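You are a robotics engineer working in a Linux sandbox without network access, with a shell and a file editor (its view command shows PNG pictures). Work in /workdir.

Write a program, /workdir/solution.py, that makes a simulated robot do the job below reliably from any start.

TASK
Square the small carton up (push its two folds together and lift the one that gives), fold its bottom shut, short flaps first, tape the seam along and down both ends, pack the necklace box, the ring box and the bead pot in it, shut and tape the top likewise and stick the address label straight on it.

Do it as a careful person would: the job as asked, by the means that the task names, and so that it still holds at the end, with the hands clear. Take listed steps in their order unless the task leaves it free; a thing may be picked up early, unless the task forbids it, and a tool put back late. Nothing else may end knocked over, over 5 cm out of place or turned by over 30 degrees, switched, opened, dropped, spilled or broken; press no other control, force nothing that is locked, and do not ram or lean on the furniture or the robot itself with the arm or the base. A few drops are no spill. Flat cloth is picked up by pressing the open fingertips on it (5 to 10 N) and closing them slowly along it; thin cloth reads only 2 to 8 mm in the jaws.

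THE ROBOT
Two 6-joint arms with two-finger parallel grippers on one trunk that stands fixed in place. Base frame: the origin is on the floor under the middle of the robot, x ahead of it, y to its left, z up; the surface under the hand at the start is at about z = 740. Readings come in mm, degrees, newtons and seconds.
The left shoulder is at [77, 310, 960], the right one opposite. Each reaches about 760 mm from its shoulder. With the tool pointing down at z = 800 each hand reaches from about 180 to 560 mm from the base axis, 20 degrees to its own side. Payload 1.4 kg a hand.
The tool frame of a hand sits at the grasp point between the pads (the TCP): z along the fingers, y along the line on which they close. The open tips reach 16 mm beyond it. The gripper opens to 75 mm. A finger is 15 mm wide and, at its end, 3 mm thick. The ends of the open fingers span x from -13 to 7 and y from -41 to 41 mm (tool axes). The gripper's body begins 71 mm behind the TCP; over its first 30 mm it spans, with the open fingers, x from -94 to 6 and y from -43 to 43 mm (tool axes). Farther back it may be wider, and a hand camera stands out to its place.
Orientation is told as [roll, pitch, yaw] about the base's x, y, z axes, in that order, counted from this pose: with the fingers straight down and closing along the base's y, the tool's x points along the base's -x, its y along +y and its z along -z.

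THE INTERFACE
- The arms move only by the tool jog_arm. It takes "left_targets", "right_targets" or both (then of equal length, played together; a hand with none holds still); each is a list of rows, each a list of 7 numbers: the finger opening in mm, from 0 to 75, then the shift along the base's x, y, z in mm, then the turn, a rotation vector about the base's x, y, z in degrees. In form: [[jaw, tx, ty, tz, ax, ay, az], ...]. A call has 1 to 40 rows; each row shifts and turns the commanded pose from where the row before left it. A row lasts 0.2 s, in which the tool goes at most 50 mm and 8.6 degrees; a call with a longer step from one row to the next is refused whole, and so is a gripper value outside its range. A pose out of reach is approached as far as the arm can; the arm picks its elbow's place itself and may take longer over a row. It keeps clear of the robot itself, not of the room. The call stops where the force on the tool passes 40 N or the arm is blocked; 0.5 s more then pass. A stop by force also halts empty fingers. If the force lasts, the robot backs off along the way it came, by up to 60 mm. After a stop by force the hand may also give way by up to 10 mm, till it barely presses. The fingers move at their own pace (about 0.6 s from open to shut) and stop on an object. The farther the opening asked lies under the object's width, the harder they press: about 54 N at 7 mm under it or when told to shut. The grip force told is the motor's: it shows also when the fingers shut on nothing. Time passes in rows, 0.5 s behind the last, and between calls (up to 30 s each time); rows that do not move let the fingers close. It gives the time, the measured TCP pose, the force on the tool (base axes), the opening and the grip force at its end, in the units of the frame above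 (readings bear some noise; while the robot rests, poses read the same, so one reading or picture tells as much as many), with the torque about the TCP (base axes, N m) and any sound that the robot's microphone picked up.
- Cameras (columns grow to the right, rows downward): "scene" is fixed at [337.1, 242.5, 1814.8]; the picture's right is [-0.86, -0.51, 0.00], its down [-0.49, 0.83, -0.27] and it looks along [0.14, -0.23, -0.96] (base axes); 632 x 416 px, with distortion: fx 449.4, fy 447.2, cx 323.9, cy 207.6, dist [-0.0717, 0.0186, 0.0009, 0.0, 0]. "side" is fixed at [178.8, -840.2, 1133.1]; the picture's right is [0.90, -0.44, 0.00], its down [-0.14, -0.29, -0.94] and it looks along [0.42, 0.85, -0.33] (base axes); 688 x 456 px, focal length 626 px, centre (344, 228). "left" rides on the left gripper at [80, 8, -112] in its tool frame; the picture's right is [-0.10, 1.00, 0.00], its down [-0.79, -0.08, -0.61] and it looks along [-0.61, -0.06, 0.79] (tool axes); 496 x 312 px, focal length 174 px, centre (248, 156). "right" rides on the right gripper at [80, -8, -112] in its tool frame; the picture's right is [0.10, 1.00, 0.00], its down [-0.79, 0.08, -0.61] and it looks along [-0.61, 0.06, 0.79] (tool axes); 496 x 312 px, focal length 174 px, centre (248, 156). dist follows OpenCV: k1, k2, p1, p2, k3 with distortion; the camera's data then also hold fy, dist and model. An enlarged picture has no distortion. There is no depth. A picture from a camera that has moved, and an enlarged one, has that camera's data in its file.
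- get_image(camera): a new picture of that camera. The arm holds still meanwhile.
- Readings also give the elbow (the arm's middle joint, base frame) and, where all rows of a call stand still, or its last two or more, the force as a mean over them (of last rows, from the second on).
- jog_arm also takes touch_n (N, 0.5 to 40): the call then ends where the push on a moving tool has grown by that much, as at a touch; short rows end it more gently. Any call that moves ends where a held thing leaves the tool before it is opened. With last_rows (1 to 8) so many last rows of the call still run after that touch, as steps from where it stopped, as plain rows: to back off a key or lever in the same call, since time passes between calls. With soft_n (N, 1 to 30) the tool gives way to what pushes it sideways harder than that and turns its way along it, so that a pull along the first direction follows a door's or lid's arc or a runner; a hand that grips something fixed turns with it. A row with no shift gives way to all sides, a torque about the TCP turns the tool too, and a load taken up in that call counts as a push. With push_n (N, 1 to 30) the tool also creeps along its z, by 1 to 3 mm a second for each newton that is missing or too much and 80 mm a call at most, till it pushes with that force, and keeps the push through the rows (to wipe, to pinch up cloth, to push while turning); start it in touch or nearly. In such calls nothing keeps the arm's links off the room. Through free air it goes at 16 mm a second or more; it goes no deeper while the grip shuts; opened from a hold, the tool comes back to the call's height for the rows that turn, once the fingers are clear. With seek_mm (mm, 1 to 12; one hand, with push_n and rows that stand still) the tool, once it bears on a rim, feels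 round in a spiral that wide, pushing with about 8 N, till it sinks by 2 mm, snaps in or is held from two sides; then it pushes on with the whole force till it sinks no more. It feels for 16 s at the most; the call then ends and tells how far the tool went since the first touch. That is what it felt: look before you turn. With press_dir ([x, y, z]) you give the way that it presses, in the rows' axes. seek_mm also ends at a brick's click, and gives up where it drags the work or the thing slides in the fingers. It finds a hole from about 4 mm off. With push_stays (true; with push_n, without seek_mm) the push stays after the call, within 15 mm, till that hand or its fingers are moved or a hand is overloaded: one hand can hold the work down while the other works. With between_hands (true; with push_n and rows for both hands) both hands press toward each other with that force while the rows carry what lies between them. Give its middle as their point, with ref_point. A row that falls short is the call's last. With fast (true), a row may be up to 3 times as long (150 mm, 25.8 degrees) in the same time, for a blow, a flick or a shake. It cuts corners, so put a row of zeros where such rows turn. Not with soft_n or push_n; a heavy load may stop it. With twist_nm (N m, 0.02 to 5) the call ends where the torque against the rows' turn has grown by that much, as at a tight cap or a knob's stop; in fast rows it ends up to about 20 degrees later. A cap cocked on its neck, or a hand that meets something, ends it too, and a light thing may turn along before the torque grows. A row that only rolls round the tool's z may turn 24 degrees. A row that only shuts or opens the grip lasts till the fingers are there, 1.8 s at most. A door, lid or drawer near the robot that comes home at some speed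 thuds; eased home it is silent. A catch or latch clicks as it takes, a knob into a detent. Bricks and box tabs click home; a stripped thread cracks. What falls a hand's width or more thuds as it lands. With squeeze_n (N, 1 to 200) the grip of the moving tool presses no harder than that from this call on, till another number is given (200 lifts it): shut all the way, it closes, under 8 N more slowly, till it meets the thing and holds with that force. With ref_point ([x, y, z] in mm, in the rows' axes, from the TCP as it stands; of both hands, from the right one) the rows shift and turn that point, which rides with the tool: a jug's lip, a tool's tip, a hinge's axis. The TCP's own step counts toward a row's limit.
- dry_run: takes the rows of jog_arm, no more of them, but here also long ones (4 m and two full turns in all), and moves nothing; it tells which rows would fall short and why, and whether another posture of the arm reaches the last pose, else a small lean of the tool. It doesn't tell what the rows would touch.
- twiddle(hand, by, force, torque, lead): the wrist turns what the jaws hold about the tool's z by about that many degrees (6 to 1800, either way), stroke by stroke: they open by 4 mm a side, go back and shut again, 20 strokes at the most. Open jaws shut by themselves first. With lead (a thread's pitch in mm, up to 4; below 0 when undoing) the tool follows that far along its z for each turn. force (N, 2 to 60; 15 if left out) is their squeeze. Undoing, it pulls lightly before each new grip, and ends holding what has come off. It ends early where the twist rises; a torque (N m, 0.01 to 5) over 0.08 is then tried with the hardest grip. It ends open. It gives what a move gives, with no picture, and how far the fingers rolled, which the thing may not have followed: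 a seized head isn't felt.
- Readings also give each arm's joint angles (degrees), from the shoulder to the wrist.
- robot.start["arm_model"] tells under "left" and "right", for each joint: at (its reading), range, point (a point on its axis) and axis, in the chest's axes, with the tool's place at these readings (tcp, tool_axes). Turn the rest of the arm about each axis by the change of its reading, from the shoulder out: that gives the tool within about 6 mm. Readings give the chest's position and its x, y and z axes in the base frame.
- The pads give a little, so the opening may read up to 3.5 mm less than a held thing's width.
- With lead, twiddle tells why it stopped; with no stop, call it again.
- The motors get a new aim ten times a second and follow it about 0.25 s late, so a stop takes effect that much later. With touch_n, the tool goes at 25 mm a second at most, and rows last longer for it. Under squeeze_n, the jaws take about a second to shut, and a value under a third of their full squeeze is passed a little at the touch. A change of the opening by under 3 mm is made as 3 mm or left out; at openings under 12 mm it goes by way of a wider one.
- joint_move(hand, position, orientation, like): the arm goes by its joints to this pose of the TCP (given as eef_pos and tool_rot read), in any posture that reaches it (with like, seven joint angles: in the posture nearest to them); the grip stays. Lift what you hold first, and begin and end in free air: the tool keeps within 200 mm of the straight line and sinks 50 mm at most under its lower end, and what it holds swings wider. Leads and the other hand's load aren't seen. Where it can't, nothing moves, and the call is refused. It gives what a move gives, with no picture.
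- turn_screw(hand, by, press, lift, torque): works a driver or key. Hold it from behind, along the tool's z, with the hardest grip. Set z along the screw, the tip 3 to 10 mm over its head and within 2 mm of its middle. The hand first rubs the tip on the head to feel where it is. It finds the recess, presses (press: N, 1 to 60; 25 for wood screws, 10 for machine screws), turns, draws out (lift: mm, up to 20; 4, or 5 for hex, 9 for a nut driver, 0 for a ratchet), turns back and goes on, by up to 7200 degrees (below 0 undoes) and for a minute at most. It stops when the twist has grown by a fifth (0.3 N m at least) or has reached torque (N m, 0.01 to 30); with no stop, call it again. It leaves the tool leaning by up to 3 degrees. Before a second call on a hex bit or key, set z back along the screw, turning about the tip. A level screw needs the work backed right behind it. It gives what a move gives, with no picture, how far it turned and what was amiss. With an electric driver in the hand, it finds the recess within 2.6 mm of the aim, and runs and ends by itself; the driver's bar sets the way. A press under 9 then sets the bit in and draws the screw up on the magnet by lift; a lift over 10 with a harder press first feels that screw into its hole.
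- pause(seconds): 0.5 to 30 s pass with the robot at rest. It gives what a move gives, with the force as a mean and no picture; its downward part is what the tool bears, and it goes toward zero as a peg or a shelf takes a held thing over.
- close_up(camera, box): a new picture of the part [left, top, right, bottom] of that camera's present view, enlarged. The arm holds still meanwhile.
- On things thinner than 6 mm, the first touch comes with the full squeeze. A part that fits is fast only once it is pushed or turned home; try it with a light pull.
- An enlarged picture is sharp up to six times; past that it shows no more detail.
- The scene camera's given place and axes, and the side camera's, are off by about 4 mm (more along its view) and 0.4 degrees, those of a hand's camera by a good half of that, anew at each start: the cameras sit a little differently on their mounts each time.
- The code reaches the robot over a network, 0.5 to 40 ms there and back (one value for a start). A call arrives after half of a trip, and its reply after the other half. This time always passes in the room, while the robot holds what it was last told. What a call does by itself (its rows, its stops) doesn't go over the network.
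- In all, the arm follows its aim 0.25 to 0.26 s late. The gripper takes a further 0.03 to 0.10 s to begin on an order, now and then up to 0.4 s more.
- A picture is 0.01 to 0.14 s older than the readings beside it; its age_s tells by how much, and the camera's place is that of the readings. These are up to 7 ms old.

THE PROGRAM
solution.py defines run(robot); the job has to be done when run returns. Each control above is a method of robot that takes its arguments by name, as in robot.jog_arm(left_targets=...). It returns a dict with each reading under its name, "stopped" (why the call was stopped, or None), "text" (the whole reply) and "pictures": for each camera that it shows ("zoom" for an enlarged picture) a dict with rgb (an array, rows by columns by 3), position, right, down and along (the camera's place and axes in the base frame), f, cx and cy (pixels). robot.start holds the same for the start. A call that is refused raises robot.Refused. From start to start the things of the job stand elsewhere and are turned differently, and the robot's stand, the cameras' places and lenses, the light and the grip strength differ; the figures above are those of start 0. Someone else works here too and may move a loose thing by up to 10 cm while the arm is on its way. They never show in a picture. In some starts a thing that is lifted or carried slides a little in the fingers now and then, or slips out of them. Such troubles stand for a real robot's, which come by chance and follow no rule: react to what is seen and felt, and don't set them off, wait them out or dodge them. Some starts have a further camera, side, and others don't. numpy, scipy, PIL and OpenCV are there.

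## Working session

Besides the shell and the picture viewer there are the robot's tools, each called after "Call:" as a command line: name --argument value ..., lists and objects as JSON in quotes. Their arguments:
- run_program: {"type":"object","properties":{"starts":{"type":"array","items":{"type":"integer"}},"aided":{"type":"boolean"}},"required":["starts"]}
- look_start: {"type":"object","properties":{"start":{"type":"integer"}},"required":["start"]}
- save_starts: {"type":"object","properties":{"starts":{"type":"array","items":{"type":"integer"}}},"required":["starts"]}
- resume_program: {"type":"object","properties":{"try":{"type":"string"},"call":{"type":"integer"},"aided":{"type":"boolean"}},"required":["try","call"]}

Start 0 reads:
time_s: 0.0
left_eef_pos: [272.0, 445.8, 980.8]
left_tool_rot: [1.1, 0.4, 0.0]
left_ft_force: [0.1, -0.5, -0.4]
left_moment: [0.01, -0.02, 0.01]
left_width: 75.0
left_grip_force: 0.0
left_joint angles: [-29.0, 4.7, 0.0, 99.6, 75.5, 91.1, -29.0]
left_elbow: [95.9, 319.9, 1223.0]
right_eef_pos: [368.6, -210.6, 954.7]
right_tool_rot: [0.4, -0.1, 0.0]
right_ft_force: [0.7, -0.7, 0.6]
right_moment: [-0.02, -0.01, 0.03]
right_width: 75.0
right_grip_force: 0.1
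right_joint angles: [14.1, 20.1, 0.0, 86.5, 73.2, 89.6, 14.1]
right_elbow: [166.9, -273.0, 1207.9]
chest position: [0.2, -0.0, 960.1]
chest axes: [[1.0, -0.0002, 0.0], [0.0002, 1.0, 0.0], [0.0, 0.0, 1.0]]
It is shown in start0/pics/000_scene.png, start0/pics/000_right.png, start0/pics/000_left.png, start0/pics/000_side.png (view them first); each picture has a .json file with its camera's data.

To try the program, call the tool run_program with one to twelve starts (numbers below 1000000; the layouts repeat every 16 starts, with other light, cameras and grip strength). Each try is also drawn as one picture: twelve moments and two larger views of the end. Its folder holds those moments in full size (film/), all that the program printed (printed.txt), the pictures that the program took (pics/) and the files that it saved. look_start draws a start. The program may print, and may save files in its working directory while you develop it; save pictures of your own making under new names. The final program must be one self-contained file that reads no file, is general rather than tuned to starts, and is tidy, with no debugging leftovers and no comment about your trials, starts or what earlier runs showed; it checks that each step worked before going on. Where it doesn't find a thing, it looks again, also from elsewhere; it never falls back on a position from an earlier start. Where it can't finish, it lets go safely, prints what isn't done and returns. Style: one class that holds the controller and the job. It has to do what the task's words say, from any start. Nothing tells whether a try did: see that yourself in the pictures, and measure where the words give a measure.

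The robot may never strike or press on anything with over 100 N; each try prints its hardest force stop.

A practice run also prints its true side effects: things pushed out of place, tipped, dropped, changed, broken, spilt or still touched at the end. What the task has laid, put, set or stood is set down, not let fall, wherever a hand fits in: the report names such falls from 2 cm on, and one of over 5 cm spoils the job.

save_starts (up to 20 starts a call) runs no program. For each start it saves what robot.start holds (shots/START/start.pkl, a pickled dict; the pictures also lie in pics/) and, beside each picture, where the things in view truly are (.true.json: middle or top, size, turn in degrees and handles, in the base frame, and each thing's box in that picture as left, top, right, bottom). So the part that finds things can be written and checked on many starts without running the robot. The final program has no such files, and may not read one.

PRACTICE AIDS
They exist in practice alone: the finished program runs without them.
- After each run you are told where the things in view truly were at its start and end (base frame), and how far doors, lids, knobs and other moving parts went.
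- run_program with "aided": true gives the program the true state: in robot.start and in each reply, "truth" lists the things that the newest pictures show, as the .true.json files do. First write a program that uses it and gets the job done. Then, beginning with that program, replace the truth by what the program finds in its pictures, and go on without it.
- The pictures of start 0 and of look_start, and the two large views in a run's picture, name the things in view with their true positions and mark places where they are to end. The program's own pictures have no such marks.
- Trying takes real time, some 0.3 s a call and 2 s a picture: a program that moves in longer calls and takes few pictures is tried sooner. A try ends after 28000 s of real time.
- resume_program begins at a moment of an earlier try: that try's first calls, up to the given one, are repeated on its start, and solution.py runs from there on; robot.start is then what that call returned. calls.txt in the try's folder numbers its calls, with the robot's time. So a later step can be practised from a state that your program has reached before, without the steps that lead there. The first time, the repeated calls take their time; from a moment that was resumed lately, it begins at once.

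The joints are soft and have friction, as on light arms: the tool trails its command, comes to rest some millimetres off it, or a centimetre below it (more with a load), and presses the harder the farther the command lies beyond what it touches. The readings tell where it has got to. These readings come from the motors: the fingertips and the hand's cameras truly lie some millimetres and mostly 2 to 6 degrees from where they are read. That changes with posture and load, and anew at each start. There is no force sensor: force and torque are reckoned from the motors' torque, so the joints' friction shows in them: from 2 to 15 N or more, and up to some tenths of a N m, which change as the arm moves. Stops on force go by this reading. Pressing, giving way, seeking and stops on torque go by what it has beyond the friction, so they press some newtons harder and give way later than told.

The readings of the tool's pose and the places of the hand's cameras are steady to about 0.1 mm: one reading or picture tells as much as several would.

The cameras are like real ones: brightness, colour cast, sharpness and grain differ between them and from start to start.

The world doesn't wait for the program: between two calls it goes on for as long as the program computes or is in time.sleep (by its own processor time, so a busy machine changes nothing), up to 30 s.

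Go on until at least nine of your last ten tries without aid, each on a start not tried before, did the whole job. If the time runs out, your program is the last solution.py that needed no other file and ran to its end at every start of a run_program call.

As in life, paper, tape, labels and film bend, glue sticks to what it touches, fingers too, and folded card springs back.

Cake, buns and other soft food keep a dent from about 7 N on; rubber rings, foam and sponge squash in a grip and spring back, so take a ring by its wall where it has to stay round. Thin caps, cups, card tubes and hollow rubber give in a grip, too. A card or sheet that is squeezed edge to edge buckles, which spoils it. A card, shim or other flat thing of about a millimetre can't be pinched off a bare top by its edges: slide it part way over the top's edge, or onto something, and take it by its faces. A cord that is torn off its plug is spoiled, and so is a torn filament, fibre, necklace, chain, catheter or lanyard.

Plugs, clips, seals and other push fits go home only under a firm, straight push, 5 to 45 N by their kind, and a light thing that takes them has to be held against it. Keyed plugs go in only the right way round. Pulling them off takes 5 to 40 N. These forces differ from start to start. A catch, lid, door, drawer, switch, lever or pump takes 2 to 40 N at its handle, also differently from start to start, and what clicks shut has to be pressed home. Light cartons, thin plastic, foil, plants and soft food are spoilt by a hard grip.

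```bash
cd /workdir; ls -laR . | head -60; nproc; free -g; python3 -V
```

```text
.:
total 16
drwxr-xr-x  4 agent agent 4096 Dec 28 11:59 .
drwxr-xr-x 22 root  root  4096 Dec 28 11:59 ..
drwxr-xr-x  2 agent agent 4096 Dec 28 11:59 pics
drwxr-xr-x  3 agent agent 4096 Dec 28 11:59 start0

./pics:
total 8
drwxr-xr-x 2 agent agent 4096 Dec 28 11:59 .
drwxr-xr-x 4 agent agent 4096 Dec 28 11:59 ..

./start0:
total 12
drwxr-xr-x 3 agent agent 4096 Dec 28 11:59 .
drwxr-xr-x 4 agent agent 4096 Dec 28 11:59 ..
drwxr-xr-x 2 agent agent 4096 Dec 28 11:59 pics

./start0/pics:
total 1272
drwxr-xr-x 2 agent agent   4096 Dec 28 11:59 .
drwxr-xr-x 3 agent agent   4096 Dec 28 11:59 ..
-rw-r--r-- 1 agent agent    195 Jan  1  1970 000_left.json
-rw-r--r-- 1 agent agent 229236 Jan  1  1970 000_left.png
-rw-r--r-- 1 agent agent    196 Jan  1  1970 000_right.json
-rw-r--r-- 1 agent agent 205650 Jan  1  1970 000_right.png
-rw-r--r-- 1 agent agent    270 Jan  1  1970 000_scene.json
-rw-r--r-- 1 agent agent 379600 Jan  1  1970 000_scene.png
-rw-r--r-- 1 agent agent    192 Jan  1  1970 000_side.json
-rw-r--r-- 1 agent agent 457037 Jan  1  1970 000_side.png
2
               total        used        free      shared  buff/cache   available
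Mem:               3           0           3           0           0           3
Swap:              0           0           0
Python 3.13.15
```

View /workdir/start0/pics/000_scene.png

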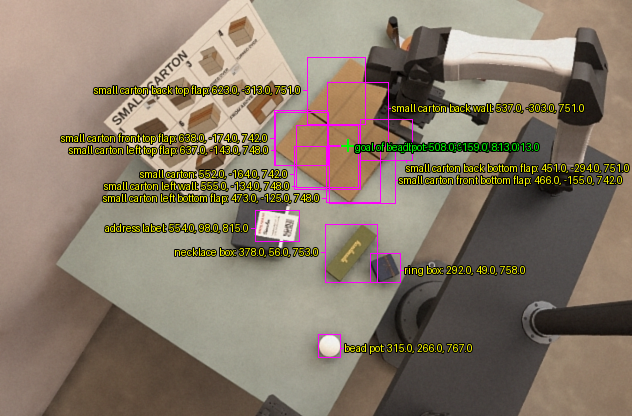

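View /workdir/start0/pics/000_right.png

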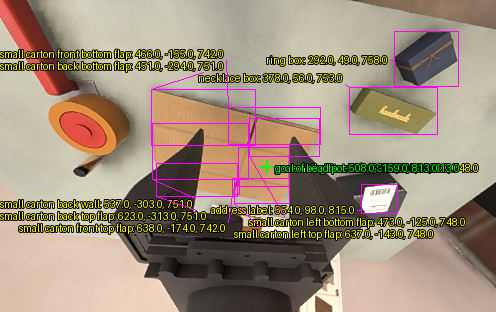

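View /workdir/start0/pics/000_left.png

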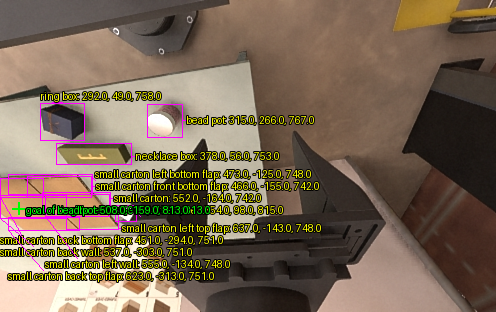

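View /workdir/start0/pics/000_side.png

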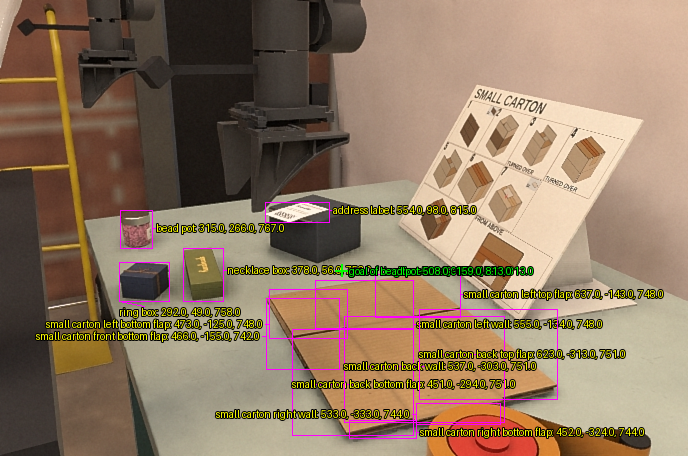

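Call:
save_starts --starts '[0,1,2,3,4,5,6,7,8,9,10,11,12,13,14,15]'

```text
shots/0: start.pkl, pics/000_scene.true.json, pics/000_right.true.json, pics/000_left.true.json, pics/000_side.true.json
shots/1: start.pkl, pics/000_scene.true.json, pics/000_right.true.json, pics/000_left.true.json, pics/000_side.true.json
shots/2: start.pkl, pics/000_scene.true.json, pics/000_right.true.json, pics/000_left.true.json, pics/000_side.true.json
shots/3: start.pkl, pics/000_scene.true.json, pics/000_right.true.json, pics/000_left.true.json, pics/000_side.true.json
shots/4: start.pkl, pics/000_scene.true.json, pics/000_right.true.json, pics/000_left.true.json, pics/000_side.true.json
shots/5: start.pkl, pics/000_scene.true.json, pics/000_right.true.json, pics/000_left.true.json, pics/000_side.true.json
shots/6: start.pkl, pics/000_scene.true.json, pics/000_right.true.json, pics/000_left.true.json, pics/000_side.true.json
shots/7: start.pkl, pics/000_scene.true.json, pics/000_right.true.json, pics/000_left.true.json, pics/000_side.true.json
shots/8: start.pkl, pics/000_scene.true.json, pics/000_right.true.json, pics/000_left.true.json, pics/000_side.true.json
shots/9: start.pkl, pics/000_scene.true.json, pics/000_right.true.json, pics/000_left.true.json, pics/000_side.true.json
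shots/10: start.pkl, pics/000_scene.true.json, pics/000_right.true.json, pics/000_left.true.json, pics/000_side.true.json
shots/11: start.pkl, pics/000_scene.true.json, pics/000_right.true.json, pics/000_left.true.json, pics/000_side.true.json
shots/12: start.pkl, pics/000_scene.true.json, pics/000_right.true.json, pics/000_left.true.json, pics/000_side.true.json
shots/13: start.pkl, pics/000_scene.true.json, pics/000_right.true.json, pics/000_left.true.json, pics/000_side.true.json
shots/14: start.pkl, pics/000_scene.true.json, pics/000_right.true.json, pics/000_left.true.json, pics/000_side.true.json
shots/15: start.pkl, pics/000_scene.true.json, pics/000_right.true.json, pics/000_left.true.json, pics/000_side.true.json
```

```bash
cd /workdir; cat start0/pics/*.json; ls -R shots | head -40; pip list 2>/dev/null
```

```text
{"position": [193.3, 451.0, 1092.8], "right": [0.0964, 0.9951, 0.0188], "down": [0.7906, -0.0881, 0.606], "along": [0.6047, -0.0436, -0.7953], "f": 173.8, "cx": 248.0, "cy": 156.0, "age_s": 0.04}{"position": [288.7, -218.5, 1066.8], "right": [-0.0976, 0.9952, 0.0071], "down": [0.7847, 0.0726, 0.6156], "along": [0.6122, 0.0657, -0.788], "f": 173.8, "cx": 248.0, "cy": 156.0, "age_s": 0.039}{"position": [337.1, 242.5, 1814.8], "right": [-0.8612, -0.5082, 0.0], "down": [-0.4898, 0.83, -0.2668], "along": [0.1356, -0.2298, -0.9638], "f": 449.4, "cx": 323.9, "cy": 207.6, "fy": 447.2, "dist": [-0.0717, 0.0186, 0.0009, 0.0, 0], "model": "radial", "age_s": 0.069}{"position": [178.8, -840.2, 1133.1], "right": [0.898, -0.44, 0.0], "down": [-0.1439, -0.2937, -0.945], "along": [0.4158, 0.8486, -0.327], "f": 626.4, "cx": 344.0, "cy": 228.0, "age_s": 0.062}shots:
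0
1
10
11
12
13
14
15
2
3
4
5
6
7
8
9

shots/0:
pics
start.pkl

shots/0/pics:
000_left.json
000_left.png
000_left.true.json
000_right.json
000_right.png
000_right.true.json
000_scene.json
000_scene.png
000_scene.true.json
000_side.json
000_side.png
000_side.true.json

shots/1:
pics
start.pkl
```

```bash
cd /workdir; cat shots/0/pics/000_scene.true.json; echo; echo; cat shots/0/pics/000_right.true.json; echo; python3 -c "
import pickle
d=pickle.load(open('shots/0/start.pkl','rb'))
for k,v in d.items():
    if k!='pictures': print(k,':',v)
print({k:list(v) for k,v in d['pictures'].items()})
"; python3 -c "import numpy, scipy, cv2, PIL; print(numpy.__version__, scipy.__version__, cv2.__version__, PIL.__version__)"; python3 -c "import matplotlib"; python3 -c "import mujoco"; which gcc g++ cc
```

```text
{"time_s": 0.0, "things": [{"name": "small carton", "centre": [552.0, -164.0, 742.0], "size": [200.0, 101.0, 4.0], "yaw": -96.0, "tilt": 0, "foot_top_z": [740.0, 743.0], "box": [294, 146, 360, 189]}, {"name": "necklace box", "centre": [378.0, 56.0, 753.0], "size": [140.0, 44.0, 26.0], "yaw": 81.0, "tilt": 0, "foot_top_z": [740.0, 766.0], "box": [325, 224, 377, 282]}, {"name": "small carton inside", "top": [508.0, -159.0, 813.0], "size": [188.0, 128.0], "yaw": -96.0}, {"name": "ring box", "centre": [292.0, 49.0, 758.0], "size": [50.0, 50.0, 36.0], "yaw": 53.0, "tilt": 0, "foot_top_z": [740.0, 776.0], "box": [370, 253, 400, 282]}, {"name": "bead pot", "centre": [315.0, 266.0, 767.0], "size": [48.0, 48.0, 55.0], "yaw": 86.0, "tilt": 0, "foot_top_z": [740.0, 795.0], "box": [318, 334, 340, 357]}, {"name": "address label", "centre": [554.0, 98.0, 815.0], "size": [60.0, 90.0, 0.0], "yaw": -69.0, "tilt": 0, "foot_top_z": [814.0, 816.0], "box": [255, 210, 299, 241]}, {"name": "small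 carton back bottom flap", "centre": [451.0, -294.0, 751.0], "handles": [[420.0, -323.0, 751.0]], "moves": "turns", "axis": [-0.11, -0.99, 0.0], "pivot": [486.0, -298.0, 751.0], "now": 0.0, "shut_open": [90.0, 0.0], "box": [360, 119, 412, 160]}, {"name": "small carton front bottom flap", "centre": [466.0, -155.0, 742.0], "handles": [[443.0, -120.0, 742.0]], "moves": "turns", "axis": [0.11, 0.99, 0.0], "pivot": [502.0, -159.0, 742.0], "now": 0.0, "shut_open": [90.0, 0.0], "box": [329, 145, 395, 203]}, {"name": "small carton left bottom flap", "centre": [473.0, -125.0, 748.0], "handles": [[444.0, -145.0, 749.0]], "moves": "turns", "axis": [-0.11, -0.99, 0.03], "pivot": [509.0, -129.0, 748.0], "now": 0.0, "shut_open": [90.0, 0.0], "box": [326, 146, 380, 202]}, {"name": "small carton right bottom flap", "centre": [452.0, -324.0, 744.0], "handles": [[427.0, -299.0, 743.0]], "moves": "turns", "axis": [0.11, 0.99, -0.03], "pivot": [487.0, -328.0, 744.0], "now": -0.0, "shut_open": [90.0, 0.0]}, {"name": "small carton back wall", "centre": [537.0, -303.0, 751.0], "moves": "turns", "axis": [-0.99, 0.11, 0.0], "pivot": [526.0, -403.0, 749.0], "now": 178.0, "shut_open": [90.0, 0.0], "box": [327, 82, 388, 146]}, {"name": "small carton left wall", "centre": [555.0, -134.0, 748.0], "moves": "turns", "axis": [-0.99, 0.11, 0.0], "pivot": [548.0, -204.0, 749.0], "now": 2.0, "shut_open": [90.0, 0.0], "box": [296, 125, 358, 187]}, {"name": "small carton right wall", "centre": [533.0, -333.0, 744.0], "moves": "turns", "axis": [-0.99, 0.11, 0.0], "pivot": [541.0, -264.0, 743.0], "now": 2.0, "shut_open": [90.0, 0.0]}, {"name": "small carton back top flap", "centre": [623.0, -313.0, 751.0], "handles": [[650.0, -316.0, 751.0]], "moves": "turns", "axis": [0.11, 0.99, 0.0], "pivot": [587.0, -309.0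, 751.0], "now": 0.0, "shut_open": [90.0, 0.0], "box": [307, 57, 365, 124]}, {"name": "small carton front top flap", "centre": [638.0, -174.0, 742.0], "handles": [[665.0, -177.0, 742.0]], "moves": "turns", "axis": [-0.11, -0.99, 0.0], "pivot": [602.0, -170.0, 742.0], "now": 0.0, "shut_open": [90.0, 0.0], "box": [274, 110, 327, 165]}, {"name": "small carton left top flap", "centre": [637.0, -143.0, 748.0], "handles": [[664.0, -146.0, 748.0]], "moves": "turns", "axis": [0.11, 0.99, -0.03], "pivot": [602.0, -139.0, 748.0], "now": 0.0, "shut_open": [90.0, 0.0], "box": [275, 112, 328, 165]}]}

{"time_s": 0.0, "things": [{"name": "small carton", "centre": [552.0, -164.0, 742.0], "size": [200.0, 101.0, 4.0], "yaw": -96.0, "tilt": 0, "foot_top_z": [740.0, 743.0]}, {"name": "necklace box", "centre": [378.0, 56.0, 753.0], "size": [140.0, 44.0, 26.0], "yaw": 81.0, "tilt": 0, "foot_top_z": [740.0, 766.0], "box": [349, 87, 437, 134]}, {"name": "small carton inside", "top": [508.0, -159.0, 813.0], "size": [188.0, 128.0], "yaw": -96.0}, {"name": "ring box", "centre": [292.0, 49.0, 758.0], "size": [50.0, 50.0, 36.0], "yaw": 53.0, "tilt": 0, "foot_top_z": [740.0, 776.0], "box": [394, 31, 458, 86]}, {"name": "bead pot", "centre": [315.0, 266.0, 767.0], "size": [48.0, 48.0, 55.0], "yaw": 86.0, "tilt": 0, "foot_top_z": [740.0, 795.0]}, {"name": "address label", "centre": [554.0, 98.0, 815.0], "size": [60.0, 90.0, 0.0], "yaw": -69.0, "tilt": 0, "foot_top_z": [814.0, 816.0], "box": [361, 184, 397, 213]}, {"name": "small carton back bottom flap", "centre": [451.0, -294.0, 751.0], "handles": [[420.0, -323.0, 751.0]], "moves": "turns", "axis": [-0.11, -0.99, 0.0], "pivot": [486.0, -298.0, 751.0], "now": 0.0, "shut_open": [90.0, 0.0], "box": [151, 89, 255, 145]}, {"name": "small carton front bottom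 flap", "centre": [466.0, -155.0, 742.0], "handles": [[443.0, -120.0, 742.0]], "moves": "turns", "axis": [0.11, 0.99, 0.0], "pivot": [502.0, -159.0, 742.0], "now": 0.0, "shut_open": [90.0, 0.0], "box": [228, 107, 320, 144]}, {"name": "small carton left bottom flap", "centre": [473.0, -125.0, 748.0], "handles": [[444.0, -145.0, 749.0]], "moves": "turns", "axis": [-0.11, -0.99, 0.03], "pivot": [509.0, -129.0, 748.0], "now": 0.0, "shut_open": [90.0, 0.0], "box": [249, 118, 319, 156]}, {"name": "small carton right bottom flap", "centre": [452.0, -324.0, 744.0], "handles": [[427.0, -299.0, 743.0]], "moves": "turns", "axis": [0.11, 0.99, -0.03], "pivot": [487.0, -328.0, 744.0], "now": -0.0, "shut_open": [90.0, 0.0]}, {"name": "small carton back wall", "centre": [537.0, -303.0, 751.0], "moves": "turns", "axis": [-0.99, 0.11, 0.0], "pivot": [526.0, -403.0, 749.0], "now": 178.0, "shut_open": [90.0, 0.0], "box": [152, 123, 248, 179]}, {"name": "small carton left wall", "centre": [555.0, -134.0, 748.0], "moves": "turns", "axis": [-0.99, 0.11, 0.0], "pivot": [548.0, -204.0, 749.0], "now": 2.0, "shut_open": [90.0, 0.0], "box": [238, 147, 289, 186]}, {"name": "small carton right wall", "centre": [533.0, -333.0, 744.0], "moves": "turns", "axis": [-0.99, 0.11, 0.0], "pivot": [541.0, -264.0, 743.0], "now": 2.0, "shut_open": [90.0, 0.0]}, {"name": "small carton back top flap", "centre": [623.0, -313.0, 751.0], "handles": [[650.0, -316.0, 751.0]], "moves": "turns", "axis": [0.11, 0.99, 0.0], "pivot": [587.0, -309.0, 751.0], "now": 0.0, "shut_open": [90.0, 0.0], "box": [156, 163, 237, 196]}, {"name": "small carton front top flap", "centre": [638.0, -174.0, 742.0], "handles": [[665.0, -177.0, 742.0]], "moves": "turns", "axis": [-0.11, -0.99, 0.0], "pivot": [602.0, -170.0, 742.0], "now": 0.0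, "shut_open": [90.0, 0.0], "box": [232, 178, 239, 194]}, {"name": "small carton left top flap", "centre": [637.0, -143.0, 748.0], "handles": [[664.0, -146.0, 748.0]], "moves": "turns", "axis": [0.11, 0.99, -0.03], "pivot": [602.0, -139.0, 748.0], "now": 0.0, "shut_open": [90.0, 0.0], "box": [234, 178, 289, 203]}]}
stopped : None
text : time_s: 0.0
left_eef_pos: [272.0, 445.8, 980.8]
left_tool_rot: [1.1, 0.4, 0.0]
left_ft_force: [0.1, -0.5, -0.4]
left_moment: [0.01, -0.02, 0.01]
left_width: 75.0
left_grip_force: 0.0
left_joint angles: [-29.0, 4.7, 0.0, 99.6, 75.5, 91.1, -29.0]
left_elbow: [95.9, 319.9, 1223.0]
right_eef_pos: [368.6, -210.6, 954.7]
right_tool_rot: [0.4, -0.1, 0.0]
right_ft_force: [0.7, -0.7, 0.6]
right_moment: [-0.02, -0.01, 0.03]
right_width: 75.0
right_grip_force: 0.1
right_joint angles: [14.1, 20.1, 0.0, 86.5, 73.2, 89.6, 14.1]
right_elbow: [166.9, -273.0, 1207.9]
chest position: [0.2, -0.0, 960.1]
chest axes: [[1.0, -0.0002, 0.0], [0.0002, 1.0, 0.0], [0.0, 0.0, 1.0]]
time_s : 0.0
left_eef_pos : [272.0, 445.8, 980.8]
left_tool_rot : [1.1, 0.4, 0.0]
left_ft_force : [0.1, -0.5, -0.4]
left_moment : [0.01, -0.02, 0.01]
left_width : 75.0
left_grip_force : 0.0
left_joint angles : [-29.0, 4.7, 0.0, 99.6, 75.5, 91.1, -29.0]
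left_elbow : [95.9, 319.9, 1223.0]
right_eef_pos : [368.6, -210.6, 954.7]
right_tool_rot : [0.4, -0.1, 0.0]
right_ft_force : [0.7, -0.7, 0.6]
right_moment : [-0.02, -0.01, 0.03]
right_width : 75.0
right_grip_force : 0.1
right_joint angles : [14.1, 20.1, 0.0, 86.5, 73.2, 89.6, 14.1]
right_elbow : [166.9, -273.0, 1207.9]
chest position : [0.2, -0.0, 960.1]
chest axes : [[1.0, -0.0002, 0.0], [0.0002, 1.0, 0.0], [0.0, 0.0, 1.0]]
arm_model : {'left': {'at': [-29.03, 4.7, 0.0, 99.62, 75.51, 91.15, -28.98], 'range': [[-148.0, 173.0], [-88.0, 118.0], [0.0, 0.0], [2.0, 175.0], [-88.0, 88.0], [2.0, 178.0], [-118.0, 118.0]], 'point': [[60.0, 300.0, -40.9], [77.5, 309.7, 0.0], [77.5, 309.7, 0.0], [96.4, 320.2, 263.1], [316.9, 442.6, 260.7], [351.7, 461.9, 186.8], [316.9, 443.4, 151.4]], 'axis': [[0.0, 0.0, -1.0], [-0.4853, 0.8744, 0.0], [0.0, 0.0, 0.0], [-0.4853, 0.8744, 0.0], [-0.4853, 0.8744, 0.0], [0.8744, 0.4853, 0.0032], [0.007, -0.019, 0.9998]], 'slides': [False, False, False, False, False, False, False], 'tcp': [272.0, 445.8, 20.7], 'tool_axes': [[-1.0, -0.001, 0.0069], [-0.0009, 0.9998, 0.0191], [-0.007, 0.019, -0.9998]]}, 'right': {'at': [14.06, 20.13, 0.0, 86.48, 73.15, 89.63, 14.06], 'range': [[-148.0, 173.0], [-88.0, 118.0], [0.0, 0.0], [2.0, 175.0], [-88.0, 88.0], [2.0, 178.0], [-118.0, 118.0]], 'point': [[60.0, -300.0, -40.9], [79.4, -295.1, 0.0], [79.4, -295.1, 0.0], [167.5, -273.0, 247.9], [411.9, -211.8, 235.3], [450.5, -202.2, 161.5], [412.3, -211.5, 126.0]], 'axis': [[0.0, 0.0, 1.0], [-0.2429, 0.97, 0.0], [0.0, 0.0, 0.0], [-0.2429, 0.97, 0.0], [-0.2429, 0.97, 0.0], [-0.97, -0.2429, -0.0042], [0.0025, 0.0073, -1.0]], 'slides': [False, False, False, False, False, False, False], 'tcp': [368.7, -210.6, -5.1], 'tool_axes': [[-1.0, 0.0, -0.0025], [-0.0001, 1.0, 0.0073],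 [0.0025, 0.0073, -1.0]]}}
{'scene': ['position', 'right', 'down', 'along', 'f', 'cx', 'cy', 'fy', 'dist', 'model', 'age_s', 'rgb'], 'right': ['position', 'right', 'down', 'along', 'f', 'cx', 'cy', 'age_s', 'rgb'], 'left': ['position', 'right', 'down', 'along', 'f', 'cx', 'cy', 'age_s', 'rgb'], 'side': ['position', 'right', 'down', 'along', 'f', 'cx', 'cy', 'age_s', 'rgb']}
2.3.5 1.16.1 4.12.0 12.3.0Traceback (most recent call last):
  File "<string>", line 1, in <module>
    import matplotlib
ModuleNotFoundError: No module named 'matplotlib'
which: no gcc in (/usr/local/sbin:/usr/local/bin:/usr/sbin:/usr/bin:/sbin:/bin)
which: no g++ in (/usr/local/sbin:/usr/local/bin:/usr/sbin:/usr/bin:/sbin:/bin)
which: no cc in (/usr/local/sbin:/usr/local/bin:/usr/sbin:/usr/bin:/sbin:/bin)
```

```bash
cd /workdir; mkdir -p tools view; cat > tools/mont.py <<'EOF'
import sys, cv2, numpy as np
def mont(files, out, cols=2, scale=1.0, labels=None):
    ims=[cv2.imread(f) if isinstance(f,str) else f for f in files]
    ims=[cv2.resize(i,None,fx=scale,fy=scale,interpolation=cv2.INTER_CUBIC if scale>1 else cv2.INTER_AREA) for i in ims]
    h=max(i.shape[0] for i in ims); w=max(i.shape[1] for i in ims)
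    rows=(len(ims)+cols-1)//cols
    M=np.zeros((rows*h,cols*w,3),np.uint8)
    for k,i in enumerate(ims):
        r,c=divmod(k,cols); M[r*h:r*h+i.shape[0],c*w:c*w+i.shape[1]]=i
        lab=labels[k] if labels else ('/'.join(files[k].split('/')[-3:]) if isinstance(files[k],str) else str(k))
        cv2.putText(M,lab,(c*w+3,r*h+12),0,0.4,(0,255,255),1)
    cv2.imwrite(out,M)
if __name__=='__main__':
    mont(sys.argv[4:],sys.argv[1],int(sys.argv[2]),float(sys.argv[3]))
EOF
python3 tools/mont.py view/a.png 3 1 shots/{0,1,2,3,4,5,6,7,8}/pics/000_scene.png; python3 tools/mont.py view/b.png 3 1 shots/{9,10,11,12,13,14,15}/pics/000_scene.png
```

```text
(no output)
```

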